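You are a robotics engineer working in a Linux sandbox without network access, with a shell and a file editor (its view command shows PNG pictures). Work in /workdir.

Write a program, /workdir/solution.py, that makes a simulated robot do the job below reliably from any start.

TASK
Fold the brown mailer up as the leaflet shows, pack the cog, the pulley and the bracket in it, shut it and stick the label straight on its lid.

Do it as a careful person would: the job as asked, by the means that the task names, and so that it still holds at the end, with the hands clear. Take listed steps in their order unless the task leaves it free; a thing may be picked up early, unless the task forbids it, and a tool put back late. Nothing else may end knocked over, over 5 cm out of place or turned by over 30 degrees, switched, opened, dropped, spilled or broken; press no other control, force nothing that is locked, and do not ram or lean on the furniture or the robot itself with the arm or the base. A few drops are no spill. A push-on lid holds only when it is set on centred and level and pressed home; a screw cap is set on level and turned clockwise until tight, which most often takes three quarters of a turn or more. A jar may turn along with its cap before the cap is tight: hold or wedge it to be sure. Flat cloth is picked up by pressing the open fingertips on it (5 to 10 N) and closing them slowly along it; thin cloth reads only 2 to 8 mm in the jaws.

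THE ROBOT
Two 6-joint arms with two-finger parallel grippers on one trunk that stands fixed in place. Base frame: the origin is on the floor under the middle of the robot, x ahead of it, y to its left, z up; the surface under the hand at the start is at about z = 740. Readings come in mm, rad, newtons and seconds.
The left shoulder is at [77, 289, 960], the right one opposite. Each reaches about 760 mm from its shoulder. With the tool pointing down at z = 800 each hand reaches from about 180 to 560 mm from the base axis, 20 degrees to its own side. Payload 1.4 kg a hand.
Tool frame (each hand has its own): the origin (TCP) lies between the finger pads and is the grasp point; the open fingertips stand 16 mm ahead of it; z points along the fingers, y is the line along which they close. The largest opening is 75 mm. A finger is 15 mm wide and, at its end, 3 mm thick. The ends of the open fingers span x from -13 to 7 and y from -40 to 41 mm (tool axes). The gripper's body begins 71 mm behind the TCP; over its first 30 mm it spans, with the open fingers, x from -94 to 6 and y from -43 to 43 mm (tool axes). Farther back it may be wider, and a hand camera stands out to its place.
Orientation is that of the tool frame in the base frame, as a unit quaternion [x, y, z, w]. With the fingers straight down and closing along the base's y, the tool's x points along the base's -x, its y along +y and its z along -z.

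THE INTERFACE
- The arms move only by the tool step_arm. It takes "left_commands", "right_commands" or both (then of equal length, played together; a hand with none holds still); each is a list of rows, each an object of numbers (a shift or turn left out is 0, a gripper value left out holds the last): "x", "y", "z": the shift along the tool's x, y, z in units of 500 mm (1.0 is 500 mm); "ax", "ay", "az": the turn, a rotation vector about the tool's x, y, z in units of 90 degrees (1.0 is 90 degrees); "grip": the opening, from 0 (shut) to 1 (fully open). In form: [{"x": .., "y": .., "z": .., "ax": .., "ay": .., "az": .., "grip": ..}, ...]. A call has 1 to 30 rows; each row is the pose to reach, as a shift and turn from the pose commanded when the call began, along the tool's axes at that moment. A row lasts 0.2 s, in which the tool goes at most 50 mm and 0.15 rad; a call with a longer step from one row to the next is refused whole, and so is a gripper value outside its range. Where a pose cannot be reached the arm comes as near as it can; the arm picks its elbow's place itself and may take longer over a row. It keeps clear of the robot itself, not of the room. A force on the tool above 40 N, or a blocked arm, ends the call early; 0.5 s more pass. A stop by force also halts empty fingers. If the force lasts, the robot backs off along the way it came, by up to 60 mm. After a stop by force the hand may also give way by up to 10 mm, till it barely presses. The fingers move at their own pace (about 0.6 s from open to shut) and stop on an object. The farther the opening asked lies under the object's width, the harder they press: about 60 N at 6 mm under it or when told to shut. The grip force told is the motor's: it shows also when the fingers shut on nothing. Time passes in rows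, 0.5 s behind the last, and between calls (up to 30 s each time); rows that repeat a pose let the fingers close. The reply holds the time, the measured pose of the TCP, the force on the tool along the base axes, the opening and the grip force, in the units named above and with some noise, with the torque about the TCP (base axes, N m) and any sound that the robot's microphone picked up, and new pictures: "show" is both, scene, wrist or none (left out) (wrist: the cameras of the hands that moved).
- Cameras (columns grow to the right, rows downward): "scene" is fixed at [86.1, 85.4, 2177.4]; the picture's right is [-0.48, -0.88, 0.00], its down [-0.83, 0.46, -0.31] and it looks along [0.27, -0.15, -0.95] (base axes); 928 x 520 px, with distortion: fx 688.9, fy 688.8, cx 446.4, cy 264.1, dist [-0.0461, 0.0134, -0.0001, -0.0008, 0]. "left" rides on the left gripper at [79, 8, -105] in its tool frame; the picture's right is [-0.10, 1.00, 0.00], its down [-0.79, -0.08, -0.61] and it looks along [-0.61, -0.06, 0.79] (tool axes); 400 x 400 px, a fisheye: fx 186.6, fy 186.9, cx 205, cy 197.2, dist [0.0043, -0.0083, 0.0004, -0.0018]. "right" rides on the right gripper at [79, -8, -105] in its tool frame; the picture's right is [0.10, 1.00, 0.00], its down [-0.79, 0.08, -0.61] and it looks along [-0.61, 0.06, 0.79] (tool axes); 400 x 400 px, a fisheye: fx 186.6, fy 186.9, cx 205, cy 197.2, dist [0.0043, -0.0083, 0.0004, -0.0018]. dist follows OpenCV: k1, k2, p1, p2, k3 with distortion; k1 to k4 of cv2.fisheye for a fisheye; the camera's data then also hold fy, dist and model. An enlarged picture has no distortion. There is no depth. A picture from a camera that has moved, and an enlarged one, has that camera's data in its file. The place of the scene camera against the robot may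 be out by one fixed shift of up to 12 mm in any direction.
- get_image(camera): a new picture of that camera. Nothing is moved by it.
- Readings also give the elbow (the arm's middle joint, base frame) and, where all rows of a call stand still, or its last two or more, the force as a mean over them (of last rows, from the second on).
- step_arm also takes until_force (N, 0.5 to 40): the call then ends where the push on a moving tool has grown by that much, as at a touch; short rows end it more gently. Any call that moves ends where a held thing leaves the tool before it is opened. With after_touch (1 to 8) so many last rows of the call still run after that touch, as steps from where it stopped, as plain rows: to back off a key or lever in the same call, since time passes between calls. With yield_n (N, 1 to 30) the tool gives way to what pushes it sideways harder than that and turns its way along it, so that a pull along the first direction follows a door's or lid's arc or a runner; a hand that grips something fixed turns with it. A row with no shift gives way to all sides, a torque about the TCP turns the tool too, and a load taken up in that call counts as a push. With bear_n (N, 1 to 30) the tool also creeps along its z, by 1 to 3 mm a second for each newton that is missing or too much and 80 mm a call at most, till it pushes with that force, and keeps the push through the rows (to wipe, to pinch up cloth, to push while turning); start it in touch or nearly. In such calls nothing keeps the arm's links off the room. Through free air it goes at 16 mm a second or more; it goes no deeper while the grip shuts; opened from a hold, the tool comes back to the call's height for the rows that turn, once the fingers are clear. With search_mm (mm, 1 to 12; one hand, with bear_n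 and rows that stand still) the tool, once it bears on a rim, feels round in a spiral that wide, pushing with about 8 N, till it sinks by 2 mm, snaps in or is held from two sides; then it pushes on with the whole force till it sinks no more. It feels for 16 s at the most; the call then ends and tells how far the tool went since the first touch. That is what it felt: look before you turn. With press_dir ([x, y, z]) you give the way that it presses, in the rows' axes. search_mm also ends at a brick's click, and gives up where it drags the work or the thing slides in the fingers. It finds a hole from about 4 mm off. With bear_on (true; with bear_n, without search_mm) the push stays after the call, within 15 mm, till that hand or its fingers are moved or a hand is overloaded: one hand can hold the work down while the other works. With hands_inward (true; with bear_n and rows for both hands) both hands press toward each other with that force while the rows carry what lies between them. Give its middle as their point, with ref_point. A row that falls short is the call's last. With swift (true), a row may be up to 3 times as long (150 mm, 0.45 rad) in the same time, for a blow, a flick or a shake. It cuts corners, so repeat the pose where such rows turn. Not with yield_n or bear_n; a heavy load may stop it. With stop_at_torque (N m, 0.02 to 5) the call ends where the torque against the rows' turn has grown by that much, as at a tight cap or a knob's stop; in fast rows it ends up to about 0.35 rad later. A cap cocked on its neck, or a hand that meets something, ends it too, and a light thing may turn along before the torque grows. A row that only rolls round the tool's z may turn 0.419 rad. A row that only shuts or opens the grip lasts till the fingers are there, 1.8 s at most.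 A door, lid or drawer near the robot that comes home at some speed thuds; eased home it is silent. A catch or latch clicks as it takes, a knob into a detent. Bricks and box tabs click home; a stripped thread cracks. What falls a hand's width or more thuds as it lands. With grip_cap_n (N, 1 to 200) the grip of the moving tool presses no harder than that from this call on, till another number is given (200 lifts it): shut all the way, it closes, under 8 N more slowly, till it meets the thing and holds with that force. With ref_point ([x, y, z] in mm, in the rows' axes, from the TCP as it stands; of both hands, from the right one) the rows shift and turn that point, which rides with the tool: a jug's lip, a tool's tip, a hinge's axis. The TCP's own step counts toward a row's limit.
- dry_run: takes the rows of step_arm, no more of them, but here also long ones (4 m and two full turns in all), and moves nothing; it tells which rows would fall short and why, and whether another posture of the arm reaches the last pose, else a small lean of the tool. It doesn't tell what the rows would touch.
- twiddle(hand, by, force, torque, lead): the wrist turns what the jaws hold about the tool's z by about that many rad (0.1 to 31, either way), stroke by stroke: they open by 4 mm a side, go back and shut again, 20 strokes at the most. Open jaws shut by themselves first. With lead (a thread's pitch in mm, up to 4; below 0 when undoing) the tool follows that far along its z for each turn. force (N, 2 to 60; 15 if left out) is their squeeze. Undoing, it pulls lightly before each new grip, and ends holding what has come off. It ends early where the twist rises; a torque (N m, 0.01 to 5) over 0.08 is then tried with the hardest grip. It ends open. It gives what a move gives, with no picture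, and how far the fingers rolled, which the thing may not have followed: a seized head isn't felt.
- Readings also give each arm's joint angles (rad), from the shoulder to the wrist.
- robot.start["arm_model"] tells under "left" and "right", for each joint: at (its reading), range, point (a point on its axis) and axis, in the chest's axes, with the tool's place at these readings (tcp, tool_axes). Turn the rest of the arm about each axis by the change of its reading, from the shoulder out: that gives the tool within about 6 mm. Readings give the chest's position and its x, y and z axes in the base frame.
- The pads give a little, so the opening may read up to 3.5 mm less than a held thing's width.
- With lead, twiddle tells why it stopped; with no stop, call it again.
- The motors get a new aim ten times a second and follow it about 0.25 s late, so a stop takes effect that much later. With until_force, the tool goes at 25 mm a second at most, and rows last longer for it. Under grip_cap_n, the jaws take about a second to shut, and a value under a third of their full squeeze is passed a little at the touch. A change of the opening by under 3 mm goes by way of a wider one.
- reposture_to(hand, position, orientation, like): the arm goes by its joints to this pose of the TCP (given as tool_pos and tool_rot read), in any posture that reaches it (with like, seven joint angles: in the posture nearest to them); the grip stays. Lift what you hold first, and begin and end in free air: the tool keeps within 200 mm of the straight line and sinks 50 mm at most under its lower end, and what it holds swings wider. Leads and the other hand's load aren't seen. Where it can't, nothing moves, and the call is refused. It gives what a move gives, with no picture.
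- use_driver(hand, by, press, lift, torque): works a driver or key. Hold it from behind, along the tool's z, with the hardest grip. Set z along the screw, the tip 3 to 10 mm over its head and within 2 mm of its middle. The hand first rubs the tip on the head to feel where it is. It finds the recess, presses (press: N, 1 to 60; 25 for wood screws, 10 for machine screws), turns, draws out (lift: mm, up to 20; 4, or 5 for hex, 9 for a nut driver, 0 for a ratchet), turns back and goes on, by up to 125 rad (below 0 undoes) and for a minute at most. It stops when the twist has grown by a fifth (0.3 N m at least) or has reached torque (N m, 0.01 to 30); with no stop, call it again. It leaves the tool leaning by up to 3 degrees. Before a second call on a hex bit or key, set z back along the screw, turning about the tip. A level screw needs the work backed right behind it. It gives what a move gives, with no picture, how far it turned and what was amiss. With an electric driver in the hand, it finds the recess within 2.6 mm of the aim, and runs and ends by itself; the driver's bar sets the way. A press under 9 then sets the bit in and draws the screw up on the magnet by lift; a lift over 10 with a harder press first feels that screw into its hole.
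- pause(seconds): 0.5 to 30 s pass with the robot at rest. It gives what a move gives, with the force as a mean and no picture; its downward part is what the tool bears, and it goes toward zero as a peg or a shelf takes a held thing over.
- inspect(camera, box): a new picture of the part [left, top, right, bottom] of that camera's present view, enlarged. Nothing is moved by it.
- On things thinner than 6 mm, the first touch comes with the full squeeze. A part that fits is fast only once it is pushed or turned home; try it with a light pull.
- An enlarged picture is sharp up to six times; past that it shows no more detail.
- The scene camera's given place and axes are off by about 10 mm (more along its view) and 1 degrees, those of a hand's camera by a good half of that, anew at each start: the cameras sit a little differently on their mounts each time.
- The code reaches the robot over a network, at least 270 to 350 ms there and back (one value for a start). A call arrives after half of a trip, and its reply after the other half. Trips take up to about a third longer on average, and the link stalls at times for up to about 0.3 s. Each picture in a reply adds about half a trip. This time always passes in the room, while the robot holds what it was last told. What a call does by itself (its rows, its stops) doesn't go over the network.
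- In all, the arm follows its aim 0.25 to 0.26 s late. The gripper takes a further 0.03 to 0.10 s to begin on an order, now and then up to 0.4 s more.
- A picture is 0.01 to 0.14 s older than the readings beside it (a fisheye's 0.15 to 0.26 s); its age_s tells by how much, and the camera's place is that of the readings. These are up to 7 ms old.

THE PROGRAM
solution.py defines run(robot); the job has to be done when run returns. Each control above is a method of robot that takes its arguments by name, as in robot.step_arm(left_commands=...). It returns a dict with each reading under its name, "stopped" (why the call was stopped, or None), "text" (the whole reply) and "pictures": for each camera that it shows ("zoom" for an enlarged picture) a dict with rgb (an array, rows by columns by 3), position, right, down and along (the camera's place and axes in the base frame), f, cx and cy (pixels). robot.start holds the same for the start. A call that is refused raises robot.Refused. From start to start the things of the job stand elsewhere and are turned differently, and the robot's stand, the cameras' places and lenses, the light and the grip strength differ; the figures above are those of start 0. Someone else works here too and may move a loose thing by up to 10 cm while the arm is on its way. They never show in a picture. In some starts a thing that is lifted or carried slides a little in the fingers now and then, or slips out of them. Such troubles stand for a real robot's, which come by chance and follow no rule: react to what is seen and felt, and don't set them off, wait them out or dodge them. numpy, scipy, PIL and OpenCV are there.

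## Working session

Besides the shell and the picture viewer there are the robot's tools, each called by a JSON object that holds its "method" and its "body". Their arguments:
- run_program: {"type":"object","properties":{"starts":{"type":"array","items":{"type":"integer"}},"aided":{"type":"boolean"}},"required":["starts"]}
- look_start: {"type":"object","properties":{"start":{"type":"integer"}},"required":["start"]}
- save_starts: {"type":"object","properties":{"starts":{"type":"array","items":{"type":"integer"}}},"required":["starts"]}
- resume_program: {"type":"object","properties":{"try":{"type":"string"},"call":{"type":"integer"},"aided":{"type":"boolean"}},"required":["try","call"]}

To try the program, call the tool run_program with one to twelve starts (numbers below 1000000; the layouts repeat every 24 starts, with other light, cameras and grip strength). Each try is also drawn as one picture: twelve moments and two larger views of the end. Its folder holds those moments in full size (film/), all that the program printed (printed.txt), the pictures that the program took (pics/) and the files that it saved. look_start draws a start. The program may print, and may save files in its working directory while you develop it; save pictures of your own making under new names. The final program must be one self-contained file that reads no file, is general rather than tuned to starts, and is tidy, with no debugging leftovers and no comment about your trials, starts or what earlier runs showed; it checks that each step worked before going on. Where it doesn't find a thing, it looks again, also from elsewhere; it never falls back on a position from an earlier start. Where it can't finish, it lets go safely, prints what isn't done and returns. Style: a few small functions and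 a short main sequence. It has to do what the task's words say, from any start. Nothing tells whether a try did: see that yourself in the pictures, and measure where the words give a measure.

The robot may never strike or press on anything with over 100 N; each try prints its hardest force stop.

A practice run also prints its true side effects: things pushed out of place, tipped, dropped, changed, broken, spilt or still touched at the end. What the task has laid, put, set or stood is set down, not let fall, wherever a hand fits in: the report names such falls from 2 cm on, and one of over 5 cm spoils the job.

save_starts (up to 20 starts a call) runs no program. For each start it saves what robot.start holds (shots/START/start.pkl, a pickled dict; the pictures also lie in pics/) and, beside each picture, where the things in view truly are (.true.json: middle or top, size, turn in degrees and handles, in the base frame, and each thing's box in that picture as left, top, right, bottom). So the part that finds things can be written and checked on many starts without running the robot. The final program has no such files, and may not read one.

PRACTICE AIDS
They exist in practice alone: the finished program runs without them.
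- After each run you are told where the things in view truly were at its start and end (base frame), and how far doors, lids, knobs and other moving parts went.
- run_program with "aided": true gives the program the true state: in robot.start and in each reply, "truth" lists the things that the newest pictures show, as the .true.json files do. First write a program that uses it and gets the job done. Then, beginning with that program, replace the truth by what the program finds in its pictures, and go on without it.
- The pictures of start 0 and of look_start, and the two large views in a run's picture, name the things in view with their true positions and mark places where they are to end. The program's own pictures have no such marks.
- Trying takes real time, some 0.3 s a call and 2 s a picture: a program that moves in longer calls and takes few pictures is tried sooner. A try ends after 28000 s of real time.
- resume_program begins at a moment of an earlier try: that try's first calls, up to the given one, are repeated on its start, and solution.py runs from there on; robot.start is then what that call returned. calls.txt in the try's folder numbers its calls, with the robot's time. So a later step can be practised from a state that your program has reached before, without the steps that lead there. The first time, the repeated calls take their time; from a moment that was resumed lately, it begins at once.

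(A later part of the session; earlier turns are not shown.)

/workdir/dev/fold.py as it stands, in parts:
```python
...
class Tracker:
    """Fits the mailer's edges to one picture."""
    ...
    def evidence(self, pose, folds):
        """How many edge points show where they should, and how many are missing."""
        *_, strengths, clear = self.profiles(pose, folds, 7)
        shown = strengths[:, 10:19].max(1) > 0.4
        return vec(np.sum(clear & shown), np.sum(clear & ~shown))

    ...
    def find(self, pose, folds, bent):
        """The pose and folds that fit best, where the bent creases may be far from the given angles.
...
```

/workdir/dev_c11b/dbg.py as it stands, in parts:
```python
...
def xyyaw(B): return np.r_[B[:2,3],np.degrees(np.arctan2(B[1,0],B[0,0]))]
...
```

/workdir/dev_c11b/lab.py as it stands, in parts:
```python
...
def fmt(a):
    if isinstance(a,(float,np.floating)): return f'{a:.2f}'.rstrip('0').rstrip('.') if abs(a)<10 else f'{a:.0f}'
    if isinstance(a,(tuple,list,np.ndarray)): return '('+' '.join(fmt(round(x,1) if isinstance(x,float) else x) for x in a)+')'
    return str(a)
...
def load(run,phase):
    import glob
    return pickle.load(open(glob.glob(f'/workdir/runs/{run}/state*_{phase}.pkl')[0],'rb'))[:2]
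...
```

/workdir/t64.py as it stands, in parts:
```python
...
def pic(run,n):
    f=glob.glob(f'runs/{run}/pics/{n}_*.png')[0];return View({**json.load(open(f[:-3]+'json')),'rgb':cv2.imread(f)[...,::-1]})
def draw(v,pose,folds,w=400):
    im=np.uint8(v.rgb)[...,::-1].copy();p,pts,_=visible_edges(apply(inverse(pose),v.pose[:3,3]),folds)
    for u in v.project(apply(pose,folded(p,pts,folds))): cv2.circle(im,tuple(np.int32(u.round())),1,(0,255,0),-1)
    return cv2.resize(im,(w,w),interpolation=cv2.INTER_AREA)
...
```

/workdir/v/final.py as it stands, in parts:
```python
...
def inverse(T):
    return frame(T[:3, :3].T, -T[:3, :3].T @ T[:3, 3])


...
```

```bash
cd /workdir; cat dev/arm.py; cat dev/box.py
```

```text
from cam import *
import re
from typing import NamedTuple

# ---------------------------------------------------------------- the arms
OPEN = 75.0
STIFFNESS = vec(80, 80, 80, 10, 10, 10)             # N m a radian
MOST_GIVE = 112.0                                   # mm; an arm farther from its command counts as blocked
FRICTION = vec(.004, .007, .004, .004, .004, .004)  # rad by which a joint trails its command
# Prior spread of an arm's errors: its base, joint zeros, sag under gravity, play, and the camera's mount.
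ERROR_SPREAD = np.array([[4, 4, 4, .012, .015, .012], [.012, .012, .012, .04, .03, .03],
                         [0, .001, .001, .005, .005, 0], [0, 0, 0, .002, .002, 0], [6, 6, 8, .008, .008, .008]])


class Failed(Exception):
    """A step that could not be brought about."""


def require(condition, trouble):
    if not condition:
        raise Failed(trouble)


def attempts(trouble, count=3):
    """Counts the attempts at a step. A loop that uses them all up has failed."""
    yield from range(count)
    raise Failed(trouble)


def repeat(trouble, step, *arguments):
    """Take a step till it tells that it has worked."""
    for _ in attempts(trouble):
        if step(*arguments):
            return


def gravity_torques(hand, q):
    points, axes, tips = chain(hand, q)
    centres = np.array([points[0], (points[1] + points[2]) / 2, (points[2] + points[3]) / 2, points[4], points[5],
                        apply(tips, (-44, 0, -85))])
    weights = vec(0, 1.47, 0.98, 0.47, 0.4, 0.75) * 9.81e-3
    arms = np.array([weights[j:] @ (centres[j:] - points[j]) for j in range(6)])
    return arms[:, 0] * axes[:, 1] - arms[:, 1] * axes[:, 0]


def true_tips(hand, q, errors, load=None):
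    """Where the fingertips really are when the motors read q."""
    load = gravity_torques(hand, q) if load is None else load
    foot = frame(p=(60, 300 * SIDE[hand], 900))
    bent = q + errors[1] + errors[2] * load + errors[3] * np.tanh(load / 0.1)
    return foot @ nudge(errors[0]) @ inverse(foot) @ chain(hand, bent)[2]


class Step(NamedTuple):
    """A point of a path: the fingertips' pose, the jaws' opening, the push (N, base axes) and the part of the hand
    that pushes (fingertip frame). None keeps the last."""
    pose: np.ndarray = None
    grip: float = None
    push: np.ndarray = None
    part: np.ndarray = None


FREE = np.zeros(3)
SHUT = (Step(grip=0), Step(), Step())


class Hand:
    """One arm: its calibration, its last command and its last readings. Poses are those of the fingertips."""

    def __init__(self, name, start):
        self.name, self.side = name, SIDE[name]
        self.errors = np.zeros_like(ERROR_SPREAD)
        self.read(start)
        self.lens = View(start['pictures'][name])
        self.mount = inverse(self.reading) @ self.lens.pose
        self.grip = self.opening
        self.anchor(self.q, True)

    def read(self, reply):
        def get(key):
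            return reply[f'{self.name}_{key}']
        self.reading = frame(Rot.from_quat(get('tool_rot')).as_matrix(), get('tool_pos')) @ frame(p=TIP)
        self.q = solve_arm(self.name, self.reading, np.delete(get('joint angles'), 2), -1)[0]
        self.opening = get('opening')
        self.force = np.array(reply.get(f'{self.name}_mean force', get('ft_force')))  #D

    def anchor(self, q, adrift=False):
        """Take these angles as the command. After a stop it is known only roughly: the hand is adrift."""
        self.goal_q = self.command_q = q
        self.push = self.part = FREE
        self.lead, self.adrift = np.zeros(6), adrift

    @property
    def pose(self):
        return true_tips(self.name, self.q, self.errors)

    @property
    def goal(self):
        return true_tips(self.name, self.goal_q, self.errors)

    @property
    def camera(self):
        return self.pose @ self.mount @ nudge(self.errors[4])

    def joints(self, T, q=None):
        """The motor angles at which the fingertips really are at T, and their margin to the joints' ends."""
        if q is None:
            q = solve_arm(self.name, T)[0]
        for _ in range(2):
            q, margin = solve_arm(self.name, chain(self.name, q)[2] @ inverse(true_tips(self.name, q, self.errors)) @ T, q)
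        return q, margin

    def step(self, row=None):
        """The step that a planned row stands for, or the present command."""
        if row is None:
            return Step(self.goal, self.grip, self.push, self.part)
        return Step(true_tips(self.name, row[:6], self.errors), row[6], row[7:10], row[10:])

    def is_free(self):
        return not self.push.any() and self.opening < self.grip + 1 and self.goal[2, 3] > TABLE + 90

    def faces(self, pose):
        return unit(pose[:3, 3] - self.camera[:3, 3]) @ self.camera[:3, 2] > 0.6

    def holds_card(self):
        return 1 < self.opening < 9

    def plan(self, path, speed):
        """One (motor angles, opening, push, part) a row along a path of steps, at this speed (mm a second)."""
        rows, now, q, stride = [], self.step(), self.goal_q, 0.2 * speed
        for to in path:
            to = to if isinstance(to, Step) else Step(to)
            to = Step(*(a if b is None else b for a, b in zip(now if to.push is None else now._replace(part=FREE), to)))
            now = now if now.push.any() else now._replace(part=to.part)
            strain = np.linalg.norm(to.push - now.push)
            angle = np.linalg.norm(rotvec(now.pose[:3, :3].T @ to.pose[:3, :3])) + 0.025 * strain
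            length = distance(to.pose, now.pose) + 2 * strain
            n = int(max(max(length, 80 * angle) / stride, angle / 0.1, abs(to.grip - now.grip) / min(25, stride))) + 1
            for t in np.arange(1, n + 1) / n:
                q, margin = self.joints(blend(now.pose, to.pose, t), q)
                require(margin > -0.22, f'the {self.name} arm cannot reach {np.round(to.pose[:3, 3])}')
                rows.append(np.hstack([q, *(a + t * (b - a) for a, b in zip(now[1:], to[1:]))]))
            now = to
        return rows

    def advance(self, row):
        """Take up a planned row. The command runs ahead of it by the joints' friction and by their give under the push."""
        q, self.grip, self.push, self.part = row[:6], row[6], row[7:10], row[10:]
        self.lead = np.clip(self.lead + 3 * (q - self.goal_q), -FRICTION, FRICTION)
        points, axes, tips = chain(self.name, q)
        give = self.push @ jacobian(points, axes, apply(tips, self.part))[:3] / 1000 / STIFFNESS
        give /= max(1.0, np.linalg.norm(jacobian(points, axes, apply(tips, -TIP))[:3] @ give) / MOST_GIVE)
        self.goal_q, self.command_q = q, np.clip(q + self.lead + give, Q_LOW + 0.005, Q_HIGH - 0.005)

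    def commands(self, rows):
        def tcp():
            return chain(self.name, self.command_q)[2] @ frame(p=-TIP)
        origin, commands = inverse(tcp()), []
        for row in rows:
            jaws = {} if row[6] == self.grip else {'grip': float(np.clip(row[6] / OPEN, 0, 1))}
            self.advance(row)
            T = origin @ tcp()
            values = [*T[:3, 3] / 500, *rotvec(T[:3, :3]) / (np.pi / 2)]
            commands.append(dict(zip(('x', 'y', 'z', 'ax', 'ay', 'az'), map(float, values)), **jaws))
        return commands


class Rig:
    """The robot with both hands and the scene camera, in the frame of the table."""
    jolts = 0  #D

    def __init__(self, robot):
        self.robot = robot
        self.left, self.right = self.hands = [Hand(name, robot.start) for name in HANDS]
        self.scene = View(robot.start['pictures']['scene'])
        self.scene_error, self.clicks, self.jolts = np.eye(4), 0, 0

    def take(self, reply):
        self.clicks += 'click' in reply['text']
        self.jolts += bool(reply['stopped']) and 'left the tool' not in reply['stopped']
        for hand in self.hands:
            hand.read(reply)
        return reply

    def move(self, hand, *path, **options):
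        return self.move_both({hand: path}, **options)

    def move_both(self, paths, speed=150, loose=True, **options):
        """Follow one path for each hand, all ending together. Tells whether they were followed to the end.
        Where the jaws are only loose round the work, losing touch with it is no reason to stop."""
        plans = {hand: hand.plan(path, speed) for hand, path in paths.items()}
        n = max(map(len, plans.values()))
        plans = {hand: [plan[((i + 1) * len(plan) - 1) // n] for i in range(n)] for hand, plan in plans.items()}
        first, jolts = 0, self.jolts
        while first < n:
            rows = {f'{hand.name}_commands': hand.commands(plan[first:first + 30]) for hand, plan in plans.items()}
            resting = {hand: hand.q for hand in self.hands if hand not in plans}
            reply = self.take(self.robot.step_arm(**rows, **options))
            if not reply['stopped'] and 'out of reach' not in reply['text']:
                first += 30
                continue
            first += int(re.search(r'row (\d+)', reply['stopped'] or reply['text'])[1])
            holding = {hand: [hand.step()] for hand in resting}
            for hand in self.hands:
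                if reply['stopped'] or f'{hand.name} hand out of reach' in reply['text']:
                    hand.anchor(resting.get(hand, hand.q), True)
            while True:
                if not loose or self.jolts > jolts + 1 or first > n:
                    return False
                rejoining = {hand: [hand.step(plan[first - 1])] for hand, plan in plans.items()}
                if self.move_both({**holding, **rejoining}, loose=False):
                    break
                first += 1
        for hand in plans:
            if hand.adrift and hand.is_free():
                self.reposture(hand, hand.goal)
        return True

    def reposture(self, hand, T):
        """Go through free air by the joints. Tells whether the robot found a way."""
        q = max(hand.joints(T, hand.goal_q), hand.joints(T), key=lambda way: round(way[1], 2))[0]
        tcp = chain(hand.name, q)[2] @ frame(p=-TIP)
        try:
            self.take(self.robot.reposture_to(hand=hand.name, position=tcp[:3, 3].tolist(),
                                              orientation=Rot.from_matrix(tcp[:3, :3]).as_quat().tolist(),
                                              like=np.insert(q, 2, 0).tolist()))
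        except self.robot.Refused:
            note('refused')  #D
            return False
        hand.anchor(q)
        return True

    def jump(self, hand, T):
        """Go through free air, if need be after drawing the hand up and out to its own side."""
        for _ in attempts(f'the {hand.name} arm finds no way'):
            if self.reposture(hand, T):
                return
            self.move(hand, shift(*0.4 * (vec(300, 400 * hand.side, TABLE + 280) - hand.goal[:3, 3])) @ hand.goal)

    def settle(self, hand):
        """Wait till the arm has stopped swinging."""
        for _ in range(8):
            before = hand.reading
            self.take(self.robot.pause(seconds=0.5))
            if np.linalg.norm(hand.reading - before) < 1.5:
                return

    def hand_view(self, hand, points=None):
        """A picture from a hand's camera, enlarged to these points if any are given."""
        self.settle(hand)
        hand.lens.pose = hand.reading @ hand.mount
        return self.view(hand.name, hand.lens, hand.camera @ inverse(hand.lens.pose), points)

    def scene_view(self, points=None):
        return self.view('scene', self.scene, self.scene_error, points)

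    def view(self, camera, whole, error, points):
        if points is None:
            view = View(self.robot.get_image(camera=camera)['pictures'][camera])
        else:
            pixels, size = whole.project(apply(inverse(error), points)), vec(*whole.rgb.shape[1::-1])
            low = np.clip(pixels.min(0), 0, size - 30)
            box = [int(v) for v in (*low, *np.clip(pixels.max(0), low + 30, size))]
            view = View(self.robot.inspect(camera=camera, box=box)['pictures']['zoom'])
        view.pose = error @ view.pose
        return view
from kin import *
import cv2
from scipy.optimize import least_squares

# ---------------------------------------------------------------- the mailer
# Box frame: origin on the table under the middle of the floor panel, x to the right wall, y to the lid.
CARD = 2.8
HALF_LENGTH, HALF_DEPTH, WALL = 93.2, 51.5, 68.0
EAR_FOLD, WING_FOLD, LID_FOLD, TUCK_FOLD = 89.9, 82.2, 119.5, 219.3


def mirrored(points, sx, sy):
    points = np.array(points, float) * (sx, sy)
    return points if sx * sy > 0 else points[::-1]


def both_halves(right_half):
    return np.vstack([right_half, mirrored(right_half, -1, 1)])


def cut_panels():
    """Each panel of the flat blank: its parent, a point on its crease, the crease's axis and its outline."""
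    ear = [(89.9, 54.4), (133, 54.4), (136.8, 58), (136.8, 100.9), (112.5, 115.3), (89.9, 116.9)]
    wing = [(82.2, 121.6), (91.4, 122.7), (101.2, 126.1), (111.2, 132.1), (120.9, 140), (130.5, 150.5),
            (140.4, 163.6), (140.4, 190.8), (82.2, 212.1)]
    notch = [(0, -108.2), (6, -109.3), (9.6, -113), (10.9, -119.3)]
    panels = {
        'floor': (None, None, None, both_halves([(HALF_LENGTH, -HALF_DEPTH), (HALF_LENGTH, HALF_DEPTH)])),
        'front': ('floor', (0, -HALF_DEPTH), -EX, both_halves(notch + [(90.5, -119.3), (90.5, -HALF_DEPTH)])[:-1]),
        'back': ('floor', (0, HALF_DEPTH), EX, both_halves([(90.5, HALF_DEPTH), (90.5, LID_FOLD)])),
        'lid': ('back', (0, LID_FOLD), EX, both_halves([(WING_FOLD, LID_FOLD), (WING_FOLD, TUCK_FOLD)])),
        'tuck': ('lid', (0, TUCK_FOLD), EX, both_halves(
            [(77, TUCK_FOLD), (77, 256.6), (75.4, 266), (69.8, 274.6), (61.4, 280.2), (51.6, 282.1)])),
    }
    for s, side in ((-1, 'left'), (1, 'right')):
        def add(name, parent, fold, outline, sy=1):
            panels[f'{side} {name}'] = (parent, (s * fold, 0), -s * EY, mirrored(outline, s, sy))
        add('front ear', 'front', EAR_FOLD, ear, -1)
        add('back ear', 'back', EAR_FOLD, ear)
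        add('outer', 'floor', HALF_LENGTH, [(93.2, -52.7), (161.3, -52.7), (161.3, 52.7), (93.2, 52.7)])
        add('top', f'{side} outer', 161.3, [(161.3, -49), (168.1, -48.7), (168.1, 48.7), (161.3, 49)])
        add('inner', f'{side} top', 168.1, [(168.1, -48.7), (232.5, -45.6), (232.5, -9.7), (235.4, -8.4),
                                            (235.4, 8.4), (232.5, 9.7), (232.5, 45.6), (168.1, 48.7)])
        add('wing', 'lid', WING_FOLD, wing)
    return panels


PANELS = cut_panels()


def panel_frames(folds):
    """Where each panel's flat coordinates go, in the box frame, with the creases at these angles."""
    frames = {'floor': np.eye(4)}
    for name, (parent, point, axis, _) in list(PANELS.items())[1:]:
        frames[name] = frames[parent] @ about(vec(*point, CARD / 2), axis, folds.get(name, 0.0))
    return frames


def paint(polygons, shape):
    mask = np.zeros(shape, np.uint8)
    for polygon in polygons:
        cv2.fillPoly(mask, [np.int32(np.clip(polygon, -1e4, 1e4) * 16)], 1, shift=4)
    return mask


PANEL_MAP = np.max([(i + 1) * paint([2 * panel[3] + 600], (1200, 1200)) for i, panel in enumerate(PANELS.values())], 0)


def panel_at(points):
    """The number of the panel at each point of the flat blank, or -1 beside it."""
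    cells = np.clip(np.rint(2 * points + 600), 0, 1199).astype(int)
    return PANEL_MAP[cells[:, 1], cells[:, 0]].astype(int) - 1


def rim(outline, step):
    """Points spread along a counter-clockwise outline, and their outward normals."""
    points, normals = [], []
    for a, b in zip(outline, np.roll(outline, -1, 0)):
        n = int(np.linalg.norm(b - a) / step)
        for t in (np.arange(n) + 0.5) / max(n, 1):
            points.append(a + t * (b - a))
            normals.append(unit((b[1] - a[1], a[0] - b[0])))
    return np.reshape(points, (-1, 2)), np.reshape(normals, (-1, 2))


def raised(points, z=0.0):
    return np.column_stack([points, np.full(len(points), z)])


RIMS = {name: [raised(points) for points in rim(panel[3], 5)] for name, panel in PANELS.items()}


def faces_of(folds):
    """Both faces of every panel, as polygons in the box frame."""
    return [apply(T, raised(PANELS[name][3], z)) for name, T in panel_frames(folds).items() for z in (0, CARD)]


def surroundings(pose, folds, margin=60):
    corners = apply(pose, np.vstack(faces_of(folds)))
    return np.vstack([corners + margin * way for way in (EX, -EX, EY, -EY)])
```

```bash
cd /workdir; cat t64.py; cat sub.py; cat lg.sh ct.sh mo.py; ls runs | tail -20; ls runs/098_start83 | head -80
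```

```text
import sys; sys.path.insert(0,'/workdir/dev')
from lab import *
import glob
def pic(run,n):
    f=glob.glob(f'runs/{run}/pics/{n}_*.png')[0];return View({**json.load(open(f[:-3]+'json')),'rgb':cv2.imread(f)[...,::-1]})
def draw(v,pose,folds,w=400):
    im=np.uint8(v.rgb)[...,::-1].copy();p,pts,_=visible_edges(apply(inverse(pose),v.pose[:3,3]),folds)
    for u in v.project(apply(pose,folded(p,pts,folds))): cv2.circle(im,tuple(np.int32(u.round())),1,(0,255,0),-1)
    return cv2.resize(im,(w,w),interpolation=cv2.INTER_AREA)
if __name__=='__main__':
  ims=[]
  for s,seq in ((83,[(482,{}),(487,{}),(493,{'tuck':62}),(507,{'right wing':None}),(517,{'left wing':None}),(520,{'lid':None})]),(74,[(475,{}),(480,{}),(486,{'tuck':62}),(503,{'right wing':None}),(513,{'left wing':None}),(516,{'lid':None})]),(82,[(0,{}),(0,{}),(0,{'tuck':62}),(0,{'right wing':None}),(529,{'left wing':None}),(532,{'lid':None})])):
    box,_=load(f'098_start{s}','pack');pose,folds=box.pose,box.folds
    fs=sorted(int(f.split('/')[-1].split('_')[0]) for f in glob.glob(f'runs/097_start{s}/pics/*.json') if json.load(open(f))['position'][2]>1200)
    fs=[n for n in fs if n<=seq[-1][0]][-6:]
    for n,(_,k) in zip(fs,seq):
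        v=pic(f'097_start{s}',n);v.pose=box.rig.scene_error@v.pose
        folds={**folds,**{a:(b or (0 if a=='lid' else 90)) for a,b in k.items()}}
        pose,folds,sh=Tracker(v).find(pose,folds,{a:b for a,b in k.items() if b})
        print(s,n,v.rgb.shape[:2],fmt(xyyaw(pose)),{ab(a):round(folds[a]) for a in('back','lid','tuck','left wing','right wing','front')},round(sh,2))
        if n in (fs[2],fs[-1]): ims.append(draw(v,pose,folds,330))
  cv2.imwrite('v/m.png',np.hstack(ims))
def sub(f,a,b):
    f='/workdir/dev/'+f+'.py';s=open(f).read();assert s.count(a)==1,(f,a,s.count(a));open(f,'w').write(s.replace(a,b))
def between(f,a,b,new):
    f='/workdir/dev/'+f+'.py';s=open(f).read();i=s.index(a);j=s.index(b,i+1) if b else len(s);open(f,'w').write(s[:i]+new+s[j:])
#!/bin/bash
# log of run $1 from call $2 to $3
awk -v a=${2:-0} -v b=${3:-9999} '{n=substr($1,2)+0; if(n>=a&&n<=b) print}' /workdir/runs/$1*/log.txt | cut -c1-300 | sed 's/ *$//' | tr '\n' ';' | sed 's/;#/; /g'; echo
#!/bin/bash
# durations of calls of run $1 from $2 to $3
awk -v a=$2 -v b=$3 '{if($1>=a&&$1<=b) printf "%s:%.1f%s ",$1,$2-t,($4=="step_arm"?"":substr($4,1,3)); t=$2}' /workdir/runs/$1*/calls.txt; echo
import glob,cv2,sys,numpy as np
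# mo.py size cols run:a:b ...
w,c=int(sys.argv[1]),int(sys.argv[2]);ims=[]
for arg in sys.argv[3:]:
    r,a,b=arg.split(':')
    fs=sorted(glob.glob(f'runs/{r}*/pics/*.png'),key=lambda f:int(f.split('/')[-1].split('_')[0]))[int(a):int(b) if b else None]
    ims+=[cv2.putText(cv2.resize(cv2.imread(f),(w,w),interpolation=cv2.INTER_AREA),f.split('/')[-1][:3],(5,20),0,.6,(255,255,0),2) for f in fs]
ims+=[0*ims[0]]*(-len(ims)%c)
cv2.imwrite('v/m.png',np.vstack([np.hstack(ims[i:i+c]) for i in range(0,len(ims),c)]))
094_start68
094_start69
094_start71
095_start58
096_start66
097_start72
097_start73
097_start74
097_start75
097_start76
097_start77
097_start78
097_start79
097_start80
097_start81
097_start82
097_start83
098_start74
098_start82
098_start83
calls.txt
film
film.png
full.txt
log.txt
look101.pkl
look106.pkl
look199.pkl
look203.pkl
look213.pkl
look217.pkl
look224.pkl
look228.pkl
look244.pkl
look257.pkl
look259.pkl
look263.pkl
look269.pkl
look284.pkl
look287.pkl
look292.pkl
look298.pkl
look304.pkl
look309.pkl
look316.pkl
look326.pkl
look331.pkl
look337.pkl
look343.pkl
look348.pkl
look355.pkl
look365.pkl
look374.pkl
look387.pkl
look394.pkl
look396.pkl
look408.pkl
look413.pkl
look415.pkl
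look425.pkl
look431.pkl
look435.pkl
look440.pkl
look449.pkl
look458.pkl
look465.pkl
look475.pkl
look479.pkl
look482.pkl
look502.pkl
look73.pkl
look80.pkl
look87.pkl
look94.pkl
pics
printed.txt
solution.py
state196_lay_out.pkl
state259_crease_walls.pkl
state287_raise_walls.pkl
state326_right_side.pkl
state373_left_side.pkl
state432_pack.pkl
state479_fold_flaps.pkl
state506_shut_lid.pkl
state53_survey.pkl
```

```bash
cd /workdir; cat dev/label.py; sed -n 1,324p dev/steps.py
```

```text
from shut import *

# ---------------------------------------------------------------- the label
LABEL = raised(both_halves([(30, -40), (30, 40)]))
FEEDER_AREA = planar(500, -380, 0, TABLE + 75)
LABEL_SPOT = vec(21, 2, 71)     # the label's middle on the lid (box frame)
PINCH = vec(0, -28, 0)          # where the label is held (its own frame)
LIP = vec(0, -13, 0)            # where it bends up from the feeder


def spot_label(view, near, radius, yaws, least=0.8):
    """The pose of the label within the plane of a pose near it, or None."""
    chart, light = Chart(view, near, radius, 0.8), view.rgb.min(-1)
    pale = chart.of((view.chroma().sum(-1) < 0.42) & (light > 0.6 * np.percentile(chart.of(light), 97)))
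    pale = cv2.morphologyEx(pale, cv2.MORPH_CLOSE, np.ones((9, 9)))
    score = np.where(pale > 0.5, 1, -chart.of(0.3 + 0.7 * (view.rgb[..., 0] > 75)))
    pose = chart.match(score, [LABEL], near, yaws)[0]
    pose, mean = chart.match(score, [LABEL], pose, np.arange(-3, 3.1, 0.5))
    spot_label.mean = mean  #D
    return pose if mean > least else None


def fit_label(view, pose):
    """Refine the label's pose, its height too, by its edges in a close view."""
    points, outward = map(raised, rim(LABEL[:, :2], 3))
    light, x = np.log(cv2.GaussianBlur(view.rgb[..., 2], (0, 0), 0.6) + 150), np.zeros(6)
    def placed(x):
        return pose @ nudge(x * vec(8, 8, 8, .02, .02, .05))
    pixel = np.ptp(view.project(apply(pose, LABEL)), axis=0).max() / 90
    for reach in pixel * vec(4, 3, 2, 2):
        at, normals = across(view, apply(placed(x), points), np.cross(outward, EZ) @ pose[:3, :3].T)
        found = at + normals * step_along(light, at, normals, round(reach), max(1, round(pixel)))[0][:, None]
        def errors(x):
            return np.r_[np.sum((view.project(apply(placed(x), points)) - found) * normals, 1) / (0.3 * pixel), x]
        fit = least_squares(errors, x, loss='cauchy')
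        x = fit.x
    fit_label.share = np.mean(np.abs(fit.fun) < 2)  #D
    return placed(x) if np.mean(np.abs(fit.fun) < 2) > 0.7 else pose


def feeder_places(view):
    """The two places that are most like a dark block with the table's wood all round it."""
    chart, warmth, light = Chart(view, FEEDER_AREA, 380, 4), view.chroma().sum(-1), view.rgb[..., 0]
    dark, wood = chart.of((light < 100) & (warmth < 0.3)), chart.of((light > 70) & (warmth > 0.3))
    inner, outer = (cv2.blur(image, (size, size), borderType=cv2.BORDER_CONSTANT)
                    for image, size in ((0.5 * dark - wood, 27), (wood, 61)))
    score = inner + 1.5 * outer
    for _ in range(2):
        best = chart.points.reshape(-1, 3)[score.argmax()]
        score[np.linalg.norm(chart.points - best, axis=-1) < 130] = 0
        yield frame(p=best)


def find_label(rig):
    """Find the label that juts out from the top of its feeder, from above or else with the right hand's camera."""
    for feeder in feeder_places(rig.scene_view()):
        near = apply(feeder, raised(circle(145)))
        label = spot_label(rig.scene_view(near), feeder, 145, range(0, 180, 4))
        if label is None and feeder[0, 3] > 300:
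            rig.jump(rig.right, posture((min(480, feeder[0, 3] - 50), max(-480, feeder[1, 3]), TABLE + 190), 180, 10))
            label = spot_label(rig.hand_view(rig.right, near), feeder, 145, range(0, 180, 4))
            park(rig, rig.right)
        if label is not None:
            break
    require(label is not None, 'the label is not on its feeder')
    label = label if (inverse(label) @ feeder)[1, 3] > 0 else label @ planar(0, 0, 180)
    note('found', 'label', label, spot_label.mean)  #D
    return label


def offered(dip, height=0.0):
    """The label with its far edge over its place on the lid, and its near end raised by dip (box frame)."""
    return shift(*LABEL_SPOT + (0, 40, 1 + height)) @ frame(turn(EX, -dip)) @ shift(0, -40, 0)


def take_label(box, hand, label, wary):
    """Pinch the label's free end and peel it off; if wary, only when the hand's camera sees it too.
    Gives the fingertips' pose in the label's frame, or None."""
    def rating(dip, slant, roll):
        grasp = pointing(PINCH, 90 + slant, 0, roll)
        taking, laying = label @ about(PINCH, EX, -dip) @ grasp, box.pose @ offered(30) @ grasp
        least = min(ease(hand, T, []) for T in (taking, taking @ shift(0, 0, -40), laying))
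        return least - dip / 100 - abs(slant - 15) / 200
    ways = [(dip, slant, roll) for dip in (35, 45, 55) for slant in range(-30, 46, 15) for roll in (90, -90)]
    dip, slant, roll = max(ways, key=lambda way: rating(*way))
    note('label way', dip, slant, roll, rating(dip, slant, roll))  #D
    rig, grasp = box.rig, pointing(PINCH, 90 + slant, 0, roll)
    pose = label @ about(PINCH, EX, -dip) @ grasp
    rig.move(hand, Step(grip=44))
    rig.jump(hand, shift(0, 0, 60) @ pose @ shift(0, 0, -45))
    rig.move(hand, pose @ shift(0, 0, -45))
    view = rig.hand_view(hand, apply(label, raised(circle(75))))
    seen = spot_label(view, label, 90, range(-12, 13, 4))
    seen = fit_label(view, seen) if seen is not None else None if wary else label
    note('close look', None if seen is None else ((inverse(label) @ seen)[:3, 3], yaw_of(inverse(label) @ seen), getattr(fit_label, 'share', 0)), spot_label.mean)  #D
    if seen is None or distance(seen, label) > 20:
        rise(rig, hand)
        return None
    label = planar(*seen[:2, 3], yaw_of(seen), seen[2, 3])
    pose = label @ about(LIP, EX, -dip) @ grasp
    rig.move(hand, label @ about(PINCH, EX, -dip) @ grasp, Step(), Step(pose, 14), Step(grip=4), *SHUT, speed=40)
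    rig.move(hand, *(shift(*label[:3, :3] @ (0, 0.25 * z, z)) @ pose for z in (45, 100)), speed=40)
    return about(PINCH, EX, 4) @ grasp


def lay_label(box, hand, helper, grasp):
    """Set the label's far edge on the lid, hold it there with the other hand, and draw the fingers out from its near end."""
    def held(dip, height=0.0, bend=0.0):
        return offered(dip, height) @ about(PINCH, EX, -bend) @ grasp
    box.move(hand, shift(150, 20, 0) @ held(38, 50), held(34, 20))
    box.rig.settle(hand)
    expected = hand.pose @ inverse(grasp)
    seen = spot_label(box.rig.scene_view(apply(expected, raised(circle(90)))), expected, 90, range(-30, 31, 4), 0.55)
    note('in hand', None if seen is None else ((inverse(expected) @ seen)[:2, 3], yaw_of(inverse(expected) @ seen)), spot_label.mean)  #D
    if seen is None:
        return False
    grasp = inverse(seen) @ hand.goal
    box.look()
    box.move(helper, Step(grip=0))
    box.rig.jump(helper, box.pose @ for_hand(helper, shift(140, 0, 90) @ fingertip(0, 26)))
    box.move_both({hand: [held(34, 12)], helper: [shift(10, 0, 35) @ fingertip(0, 26)]})
    box.move(hand, held(33), held(18, 0, 15), speed=40)
    box.press(helper, fingertip(0, 26), 0, 4)
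    low = held(13, 0, 20)
    box.move(hand, low, Step(grip=10), Step(), shift(5, -12, 3) @ low, shift(20, -40, 8) @ low, speed=35)
    box.move(hand, shift(130, -10, 70) @ held(13, 0, 35), shift(210, -10, 90) @ held(13, 0, 35))
    box.release(helper, 14)
    return True


def fingertip(x, y):
    """The left hand's pose (given as for the right) that presses on this point of the stuck label."""
    return posture((LABEL_SPOT + (x, y, 0)) * (-1, 1, 1), 0, 30, 0, (6, 0, 0))


def dab_label(box, hand):
    """Press the label on, row by row from its far end."""
    spots = [(x, y) for y, side in zip((33, 16, 0, -16, -33), (1, -1, 1, -1, 1)) for x in (-21 * side, 0, 21 * side)]
    for x, y in spots:
        pose, above = fingertip(x, y), shift(0, 0, 14 - 0.12 * y) @ fingertip(x, y)
        box.move(hand, above, pose, Step(push=-4 * EZ), Step(), Step(push=FREE), above, speed=70)


def check_label(box, hand):
    """See that the label lies straight in its place, from above or else with the hand's camera."""
    place = box.pose @ shift(*LABEL_SPOT)
    near = apply(place, raised(circle(90)))
    for look in (lambda: box.rig.scene_view(near), lambda: box.rig.hand_view(hand, near)):
        label = spot_label(look(), place, 90, range(-30, 31, 4), 0.7)
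        note('on lid', None if label is None else ((inverse(place) @ label)[:2, 3], yaw_of(inverse(place) @ label)), spot_label.mean)  #D
        if label is not None and is_near(label, place):
            return
    raise Failed('the label does not lie straight on the lid')


def stick_label(box):
    rig = box.rig
    for attempt in attempts('the label does not come off its feeder', 4):
        box.look()
        grasp = take_label(box, rig.right, find_label(rig), attempt < 2)
        laid = grasp is not None and lay_label(box, rig.right, rig.left, grasp)
        park(rig, rig.right)
        if laid:
            break
    box.look()
    dab_label(box, rig.left)
    box.move(rig.left, posture((60, -20, 130), 0, 25), Step(posture((170, -40, 150), -20, 10), OPEN))
    box.look()
    check_label(box, rig.left)
    park(rig, rig.left)
from table import *

FLOOR_HOLD = pointing((33, 0, 3), 178, 62, 0, (6, 0, 0))
REAR_HOLD = pointing((44, 28, 3), 190, 62, 0, (6, 0, 0))
FLAP_HOLD = posture((-143, 0, 3), -82, 12, -43, (6, 0, 0))
HOLD = 19.0
SIDE_PANELS = ('outer', 'top', 'inner', 'front ear', 'back ear')


def handle(y, pitch, slope=50):
    """The pose that pinches the raised end of the side flap."""
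    return about(vec(168, 0, 1.4), EY, 90 - slope) @ posture((168, y, 48), -90, pitch)


def regrip(box, hand, pose):
    box.move(hand, Step(grip=12), pose, *SHUT)
    require(hand.holds_card(), 'the side flap slipped from the fingers')


def scoop_flap(box, hand, helper):
    """Raise the end of a flat side flap by pressing a finger against its edge, and shut the fingers round it."""
    def edge(angle, radius, push=FREE):
        opening = np.interp(angle, (20, 80), (50, 20))
        return Step(posture(arc((166, 0, 0), radius, angle, EX), -90, 0, -6, (0, -opening / 2, 0)), opening, push)
    box.move(hand, edge(15, 82))
    box.move(hand, edge(0, 77), edge(0, 77, -2 * EZ), edge(0, 69.5, -2 * EZ), speed=40)
    box.move_both({hand: [Step(push=(-9, 0, -2))], helper: [Step(push=(-5, 0, -16))]}, speed=40)
    rising = [edge(a, 69.5, -arc(FREE, 9 * min(1, (75 - a) / 40), max(0, a - 10), EX)) for a in sweep(5, 55)]
    box.move(hand, *rising, speed=60)
    box.move_both({hand: [edge(68, 62, -2 * EX), edge(76, 52, -2 * EX), Step(handle(0, 0, 76), 12, FREE), *SHUT],
                   helper: [Step(push=-15 * EZ)]}, speed=60)


def lift_flap(box, hand, helper):
    """While the helper holds a side flap down, take its end and start both its creases, so that it stays up as a handle."""
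    box.expect(check=0)
    for _ in attempts(f'the {hand.name} flap does not come up'):
        box.move_both({hand: [Step(posture((220, 0, 90), -90), 50)], helper: [Step(shift(120, 0, 90) @ FLAP_HOLD, 0)]})
        box.press(helper, FLAP_HOLD, 0, 14)
        if box.has_stayed():
            scoop_flap(box, hand, helper)
            if hand.holds_card():
                break
        box.release(helper)
        box.look()
    box.move(hand, *(Step(shift(-2, 0, 4) @ handle(0, 0, a), None, (-4, 0, 8)) for a in (76, 86)), speed=60)
    box.move(hand, Step(push=FREE), *(handle(0, 0, a) for a in sweep(85, 50)))
    box.expect(**{hand.name + '_top': 20, hand.name + '_inner': 25})


def tipped(angle):
    """The floor tipped up about its back crease (above 0) or its front crease (below 0)."""
    return about(vec(0, np.copysign(HALF_DEPTH, angle), CARD / 2), -EX, angle)


def tip_over(box, hand, grasp, first, last):
    box.move(hand, *(tipped(a) @ grasp for a in sweep(first, last)), speed=80)


def carry(box, hand, target):
    """Slide the blank to a new place by its pinched flap."""
    grasp = inverse(box.pose) @ hand.goal
    box.rig.move(hand, *(blend(box.pose, target, t) @ grasp for t in np.linspace(0, 1, 5)), speed=80)
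    box.pose = target


def take_handle(box, hand, grasp):
    for _ in attempts(f'the {hand.name} flap cannot be pinched'):
        box.move(hand, Step(handle(0, 0, 55) @ shift(0, 0, -70), 40), handle(0, 0, 45) @ shift(0, 0, -30))
        box.move(hand, handle(0, 0, 45), Step(grip=15), grasp, *SHUT, speed=80)
        if hand.holds_card():
            return
        leave_handle(box, hand)
        box.look(**{hand.name + '_inner': 32})


def leave_handle(box, hand):
    box.move(hand, Step(grip=25), handle(0, 0, 48), handle(0, 0, 55) @ shift(0, 0, -70))


def start_walls(box):
    """Start the front and back creases: one hand holds the wall down, the other tips the floor up by a side flap."""
    left, right = box.rig.hands
    lift_flap(box, right, left)
    leave_handle(box, right)
    box.release(left, 60)
    box.look(right_top=12, right_inner=32)
    lift_flap(box, left, right)
    grasp = handle(5, -20)
    regrip(box, left, grasp)
    box.release(right, 30)
    box.press(right, posture((30, -85, 3), 0, 25, 5, (6, 0, 0)), 0, HOLD)
    tip_over(box, left, grasp, 0, -58)
    tip_over(box, left, grasp, -58, -30)
    box.release(right, 100)
    tip_over(box, left, grasp, -30, 0)
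    box.look(front=26)
    box.press(right, posture((55, 111, 3), 0, 35, 0, (6, 0, 0)), 0, HOLD, 60)
    regrip(box, left, handle(-20, 38))
    for grasp, first, top, rest, then in ((handle(-20, 38), 0, 60, 30, handle(-20, 80)),
                                          (handle(-20, 80), 30, 88, 46, handle(0, 20))):
        tip_over(box, left, grasp, first, top)
        tip_over(box, left, grasp, top, rest)
        regrip(box, left, tipped(rest) @ then)
    box.release(right, 20)
    box.move(right, posture((220, 113, 60), 0, 35, 0), shift(190, 0, 150) @ FLOOR_HOLD)
    tip_over(box, left, handle(0, 20), 46, -4)
    box.expect(check=1)
    box.look(back=36, front=26, left_top=12, left_inner=36)
    require(left.holds_card(), 'the side flap slipped from the fingers')


def against_handle(box, steps, **options):
    """The right hand pushes along the box's depth, and the left one, on the flap, takes the counter force."""
    left, right = box.rig.hands
    grasp, counter = handle(0, 0), []
    for step in steps:
        (x, y, z), (_, along, down) = apply(step.pose, step.part), step.push
        height = max(0, z + down * (HALF_DEPTH - y * np.sign(along)) / max(abs(along), 0.1))
        counter.append(Step(grasp, None, (0, -along * min(1, 0.4 + height / 40), 0), apply(inverse(grasp), (-x, y, height))))
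    box.move_both({right: steps, left: counter}, **options)


def overbend_back(box):
    """Push the back wall far past upright from behind, so that it springs back to about a right angle."""
    left, right = box.rig.hands
    def behind(a, push=0.0):
        x, *lean = (np.interp(a, (58, 100, 125, 160), v)
                    for v in ((42, 50, 60, 60), (170, 187, 194, 192), (10, 40, 44, 43), (100, 82, 71, 58)))
        radius = np.interp(a, (62, 100, 125, 133), (186, 165, 88, 56))
        tip = arc(arc((x, HALF_DEPTH, 1.4), radius, a, EY), 3, a - 90, EY)
        return Step(pointing(tip, *lean, (6, 0, 0)), 0, arc(FREE, push / radius, a + 90, EY), FREE)
    start = behind(53).pose
    box.move(right, shift(130, -130, 60) @ start, shift(115, 0, 0) @ start)
    box.expect(check=0)
    tip_over(box, left, handle(0, 0), 0, -30)
    box.peek('tilted')
    box.move(right, start, behind(60))
    tip_over(box, left, handle(0, 0), -30, 0)
    box.peek('flat')
    for a0, a1 in ((62, 100), (100, 125), (125, 133), (133, 146), (146, 152)):
        steps = [behind(a, np.interp(a, (50, 85, 133, 146, 152), (0, 220, 220, 550, 750))) for a in sweep(a0, a1)]
        against_handle(box, steps, speed=100)
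        box.peek(a1, right, (0, 60, 0), (6, 0, 0), back=a1)
    against_handle(box, [behind(a, np.interp(a, (85, 150), (0, 150))) for a in sweep(150, 72, 6)])
    box.expect(check=1, back=87)
    box.move(right, shift(100, 0, 20) @ behind(72).pose, shift(190, 0, 150) @ FLOOR_HOLD)
    return box.is_bent('back', 82, 62, ABOVE, right)


def overbend_front(box):
    """Hook the front wall far past upright, so that it springs back to about a right angle."""
    left, right = box.rig.hands
    def hook(a, push=0.0):
        tip = arc(arc((55, -HALF_DEPTH, 0), WALL, a, -EY), -13, max(a, 70), -EY)
        return Step(posture(tip, 0, 25, 20, (0, 22, 0)), 44, arc(FREE, push, a + 90 + max(0, 45 - a), -EY))
    box.press(right, REAR_HOLD, 0, HOLD, 60)
    leave_handle(box, left)
    box.look()
    box.move(left, Step(shift(0, -20, 60) @ hook(25).pose, 44), shift(0, -10, 0) @ hook(25).pose)
    box.expect(check=0)
    box.move(left, *(hook(a, np.interp(a, (25, 58, 140), (0, 4, 6.5))) for a in sweep(25, 140)), speed=60)
    box.peek('hook', left, part=(0, 22, 0), front=140)
    for a, f in ((148, 11), (153, 14)):
        box.move(left, hook(a, f), speed=60)
        box.peek('hook', left, part=(0, 22, 0))
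    box.move(left, *(hook(a, np.interp(a, (80, 140), (0, 5))) for a in sweep(140, 76)), shift(0, -3, 60) @ hook(76).pose)
    box.expect(check=1, front=84)
    box.folds.update({'left front ear': -15, 'right front ear': -15})
    bent = box.is_bent('front', 81, 58, ABOVE, left)
    take_handle(box, left, handle(0, 0))
    box.release(right, 100)
    return bent


def fold_ear(box, hand, side):
    """Push an ear of the back wall (side 1) or of the front wall (side -1) well into the box. Tells whether it stays in."""
    name = hand.name + (' back ear' if side > 0 else ' front ear')
    leans = ((168, 165), (33, 40), (-34, -32)) if side > 0 else ((155, 180), (42, 48), (-25, -22))
    def at(a, push=0.0):
        tip = arc((EAR_FOLD, side * 55.5, 23), 38, a - 7, EX, -side * EY)
        return Step(pointing(tip, *(np.interp(a, (0, 135), v) for v in leans)), 0,
                    arc(-EZ * push * np.interp(a, (70, 130), (0, 0.8)), push, a + 90, EX, -side * EY))
    start = shift(0, min(0, side * 6), 0) @ at(-28).pose
    box.move(hand, Step(shift(45, 0, 66) @ start @ frame(turn(EZ, 15)), 0), shift(22, 0, 12) @ start, start)
    box.expect(check=0)
    last = 158 if side > 0 else 140
    for a0, a1 in ((-5, 110), (110, last)):
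        box.move(hand, *(at(a, np.interp(a, (0, 20, 60, 140), (0, 1.5, 1.8, 3.3))) for a in sweep(a0, a1)), speed=50)
        box.peek(a1, hand, (-hand.side * 40, side * 50, 0), **{name: a1})
    box.move(hand, *(at(a, np.interp(a, (80, 140), (0, 2.5))) for a in sweep(last, 55, 20)))
    box.expect(check=1, **{name: 77})
    box.move(hand, shift(40, 0, 60) @ at(55).pose @ frame(turn(EZ, 12)))
    return box.is_bent(name, 79 if side > 0 else 91, 50, ABOVE, hand)


def raise_side(box, hand):
    def carried(a):
        return shift(*arc((HALF_LENGTH - 168, 0, 0), 74.8, a, EX)) @ handle(-10, 25, np.interp(a, (0, 88), (50, 102)))
    n, c = hand.name, (-hand.side * 90, 0, 0)  #D
    box.expect(check=0)
    take_handle(box, hand, carried(0))
    box.move(hand, *map(carried, sweep(0, 88)), speed=80)
    box.peek('raised', hand, c, **{n + '_outer': 80})
    box.move(hand, *map(carried, sweep(88, 50)), Step(grip=30), shift(0, 0, 40) @ carried(50))
    box.look(**{hand.name + '_outer': 40})


def straddle(x, z, opening, tilt, push=FREE, lean=27, y=-12):
    return Step(about(vec(x, y, z), EX, lean) @ posture((x, y, z), -90, 0, -tilt, (6, opening / 2, 0)), opening, vec(*push))


def palm(opening, force):
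    """The hand astride the rolled wall, pressing its top with the palm."""
    x = min(90, 98 - opening / 2)
    return Step(straddle(x, 10, 0, 0, FREE, 42, 19).pose, opening, -force * EZ, (6, x - 90, -87))


def roll_side(box, hand):
    """Roll the side flap over the ears and down into the box, with a finger on either side of the wall."""
    def over(a):
        tip = arc(arc((HALF_LENGTH, 0, 0), 74.8, a, EX), 45, a + np.interp(a, (48, 90), (36, 62)), EX)
        return straddle(*tip[::2], 60, min(40, a + 6))
    n, c = hand.name, (-hand.side * 80, 0, 0)  #D
    box.move(hand, straddle(210, 150, 60, 20), straddle(200, 80, 60, 30))
    box.move(hand, *map(over, sweep(26, 90)), straddle(48, 76, 52, 25, (0, 0, -2), 30, -5),
             straddle(50, 52, 46, 10, (0, 0, -1.5), 38, 10), speed=60)
    box.peek('over', hand, c, (6, 22, 0), **{n + '_outer': 90, n + '_back_ear': 90, n + '_front_ear': 90})
    box.move(hand, straddle(52, 30, 46, 0, (0, 0, -2), 40, 18), palm(46, 1), palm(46, 6), speed=40)
    box.folds.update({f'{hand.name} {part}': a for part, a in zip(SIDE_PANELS, (90, 35, 110, 90, 90))})
    box.peek('astride', hand, c, (6, 0, 0))


def front_hold(height, angle=90):
    return about(vec(0, -HALF_DEPTH, CARD / 2), EX, 90 - angle) @ posture((55, -HALF_DEPTH, height), 0, 33, 0, (6, 0, 0))


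def hold_front(box, hand, station=None, angle=90, force=13):
    """Pinch the front wall upright, slide the box to a station if one is given, and bear down on it."""
    for _ in attempts('the front wall cannot be pinched'):
        box.move(hand, Step(shift(50, 0, 0) @ front_hold(130, 82), 44), front_hold(90, 82))
        box.move(hand, front_hold(42, 84), Step(front_hold(42, min(angle, 86)), 8), *SHUT, speed=80)
        if hand.holds_card():
            break
        leave_front(box, hand)
        box.look()
    if station is not None:
        carry(box, hand, station)
    box.move(hand, Step(front_hold(42, angle), None, -force * EZ), speed=80)


def leave_front(box, hand):
    box.move(hand, Step(push=FREE), Step(grip=26), Step(), shift(25, 0, 0) @ front_hold(90, 84), speed=80)
    box.move(hand, shift(110, 0, 0) @ front_hold(150, 84))


def behind_lid(a, push=0.0):
    return Step(pointing(arc((52, HALF_DEPTH + 3, 1), 185, a, EY), 170, 25, 100, (6, 0, 0)), 0, -push * EY)


def hold_back(box, hand):
    start = behind_lid(55).pose
    box.move(hand, Step(shift(140, -130, 60) @ start, 0), shift(110, 0, 0) @ start, behind_lid(57))
    box.expect(check=0)
    box.move(hand, behind_lid(75, 0.2), behind_lid(92, 0.6), speed=60)
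    box.peek('back', hand, (0, 70, 0), (6, 0, 0))


def leave_back(box, hand):
    box.move(hand, behind_lid(65), shift(110, 0, 20) @ behind_lid(65).pose, shift(140, -130, 60) @ behind_lid(55).pose)
    box.expect(check=1, back=83)


def press_home(box, hand):
    """Squeeze the rolled wall shut and press it down till its tab clicks into the floor."""
    c = (-hand.side * 80, 0, 0)  #D
    clicks = box.rig.clicks
    box.move(hand, palm(hand.grip, 2), palm(10, 2), palm(12, 13), speed=40)
    box.peek('closed', hand, c, (6, 0, 0))
    for force, opening in ((20, 12), (24, 10), (27, 12), (27, 10)):
        if box.rig.clicks == clicks:
            box.move(hand, palm(6, force), Step(), Step(), palm(opening, force), Step(), Step(), speed=40)
            box.peek(force, hand, c, (6, 0, 0))
    box.move(hand, palm(14, 6), speed=80)
    return box.rig.clicks > clicks


def lock_side(box, hand, helper):
    """The tab only goes in while the front and back walls stand upright, so the helper holds them in turn."""
    for hold, leave, opening in 2 * ((hold_back, leave_back, 46), (hold_front, leave_front, 20)):
        box.move(hand, palm(opening, 6), speed=60)
        box.look()
        hold(box, helper)
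        locked = press_home(box, hand)
        leave(box, helper)
        if locked:
            box.folds.update({f'{hand.name} {part}': 90.0 for part in SIDE_PANELS})
            return
    raise Failed(f'the {hand.name} wall does not lock')


def leave_side(box, hand):
    box.move(hand, palm(24, 0), straddle(75, 30, 30, 0, FREE, 38, 8), straddle(75, 100, 30, 0, FREE, 35, -20), speed=80)
    box.move(hand, straddle(180, 160, 30, 0, FREE, 20, -60))


def seat_side(box, hand):
    """Bear once more on a locked wall, which goes fully down only when the box is square."""
    box.move(hand, straddle(180, 160, 30, 0, FREE, 20, -60), straddle(75, 100, 30, 0, FREE, 35, -20))
    box.move(hand, straddle(75, 30, 30, 0, FREE, 38, 8), palm(24, 0), palm(24, 20), Step(), Step(), speed=50)
    leave_side(box, hand)


def make_side(box, hand, helper):
    hold_front(box, helper, box.table.upright)
    box.folds['front'] = 90.0
    box.look()
    for side in (1, -1):
        repeat(f'a {hand.name} ear does not fold in', fold_ear, box, hand, side)
    raise_side(box, hand)
    roll_side(box, hand)
    leave_front(box, helper)
    lock_side(box, hand, helper)
    leave_side(box, hand)
```

```bash
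cd /workdir; cat > t65.py <<'E'
from t64 import *
import os
for s in (74,82,83):
    fs=sorted((int(f.split('/')[-1].split('_')[0]),json.load(open(f))['position'][2]>1200) for f in glob.glob(f'runs/097_start{s}/pics/*.json'))
    print(s,[(n,'S' if a else 'w') for n,a in fs if n>470])
ims=[]
for s,pre,ns in ((83,520,(537,)),(74,516,(545,546)),(82,532,(552,565))):
    box,_=load(f'098_start{s}','fold_flaps');pose,folds=box.pose,dict(box.folds)
    v=pic(f'097_start{s}',pre);v.pose=box.rig.scene_error@v.pose
    pose,folds,sh=Tracker(v).find(pose,folds,{})
    for n in ns:
        v=pic(f'097_start{s}',n);v.pose=box.rig.scene_error@v.pose;T=Tracker(v);best=None
        for lid,tuck in ((0,50),(30,55),(60,60),(78,90),(90,90)):
            p,f,sh=T.find(pose,{**folds,'lid':lid,'tuck':tuck},{'lid':lid})
            e=T.evidence(p,f);print(s,n,lid,'->',round(f['lid']),round(f['back']),round(f['tuck']),e,round(sh,2),fmt(xyyaw(inverse(pose)@p)))
            if best is None or sh>best[0]: best=(sh,p,f)
        ims.append(draw(v,best[1],best[2],330))
cv2.imwrite('v/m.png',np.hstack(ims))
E
time python t65.py
```

```text
74 [(472, 'S'), (473, 'S'), (476, 'S'), (481, 'S'), (487, 'S'), (490, 'w'), (496, 'w'), (503, 'S'), (509, 'w'), (513, 'S'), (516, 'S'), (528, 'w'), (532, 'S'), (544, 'w'), (545, 'S'), (546, 'S'), (551, 'S'), (552, 'S'), (553, 'S'), (558, 'w'), (563, 'S'), (564, 'S'), (565, 'S'), (566, 'S'), (568, 'w'), (570, 'w')]
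82 [(471, 'S'), (477, 'w'), (481, 'S'), (487, 'S'), (488, 'S'), (491, 'S'), (497, 'S'), (503, 'S'), (509, 'w'), (517, 'S'), (525, 'w'), (529, 'S'), (532, 'S'), (549, 'w'), (552, 'S'), (562, 'w'), (565, 'S'), (575, 'w')]
83 [(471, 'S'), (478, 'S'), (479, 'S'), (482, 'S'), (487, 'S'), (493, 'S'), (500, 'w'), (507, 'S'), (513, 'w'), (517, 'S'), (520, 'S'), (532, 'w'), (537, 'S'), (538, 'S'), (539, 'S'), (544, 'w'), (549, 'S'), (550, 'S'), (551, 'S'), (552, 'S'), (554, 'w'), (556, 'w'), (567, 'S'), (568, 'S'), (569, 'S'), (572, 'w'), (574, 'w')]
83 537 0 -> 0 88 64 [750.  70.] 0.9 (-0.7 -4.2 2)
83 537 30 -> -2 89 65 [749.  69.] 0.9 (-0.7 -4.3 2)
83 537 60 -> 107 100 61 [591. 237.] 0.7 (-0.9 -4.4 2)
83 537 78 -> 79 100 98 [670. 198.] 0.76 (-0 -4.1 2.1)
83 537 90 -> 79 100 98 [707. 199.] 0.77 (-0.2 -4 2.1)
74 545 0 -> -2 85 56 [951.  97.] 0.89 (-1.5 -9.9 5.1)
74 545 30 -> 34 93 48 [432. 124.] 0.76 (-7.2 -10 5.2)
74 545 60 -> 110 104 60 [947. 137.] 0.86 (-2.1 -10 5)
74 545 78 -> 93 98 90 [852. 176.] 0.82 (-2.8 -9.7 5.4)
74 545 90 -> 108 104 90 [972. 132.] 0.87 (-1.6 -10 5)
74 546 0 -> -1 85 56 [647. 191.] 0.76 (-1.4 -9.9 4.9)
74 546 30 -> 1 84 55 [682. 189.] 0.77 (-1.4 -9.9 4.9)
74 546 60 -> 4 103 57 [479. 224.] 0.67 (-1.4 -8.6 4.9)
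74 546 78 -> 86 99 92 [581. 224.] 0.71 (3.5 -9.4 4.9)
74 546 90 -> 86 99 93 [519. 222.] 0.69 (3.3 -9.2 4.8)
82 552 0 -> 11 93 51 [481. 198.] 0.69 (-0.2 3.8 -0.1)
82 552 30 -> 59 105 54 [456. 183.] 0.7 (-0.5 2.9 -0.2)
82 552 60 -> 79 91 60 [594.  77.] 0.87 (-0.7 3.1 -0)
82 552 78 -> 94 92 91 [683. 155.] 0.8 (-0.5 2.9 -0.1)
82 552 90 -> 80 91 94 [751.  63.] 0.91 (-0.7 2.9 -0)
82 565 0 -> 72 88 46 [471. 140.] 0.75 (-2.6 2.4 0.7)
82 565 30 -> 76 88 53 [533.  81.] 0.85 (-2.2 2.1 0.6)
82 565 60 -> 75 88 57 [563.  58.] 0.89 (-1.9 2.5 0.7)
82 565 78 -> 65 92 100 [742. 147.] 0.82 (-2.6 2.1 0.6)
82 565 90 -> 75 88 92 [761.  81.] 0.89 (-2.2 2.5 0.6)
real	0m20.032s
user	0m29.827s
sys	0m0.887s
```

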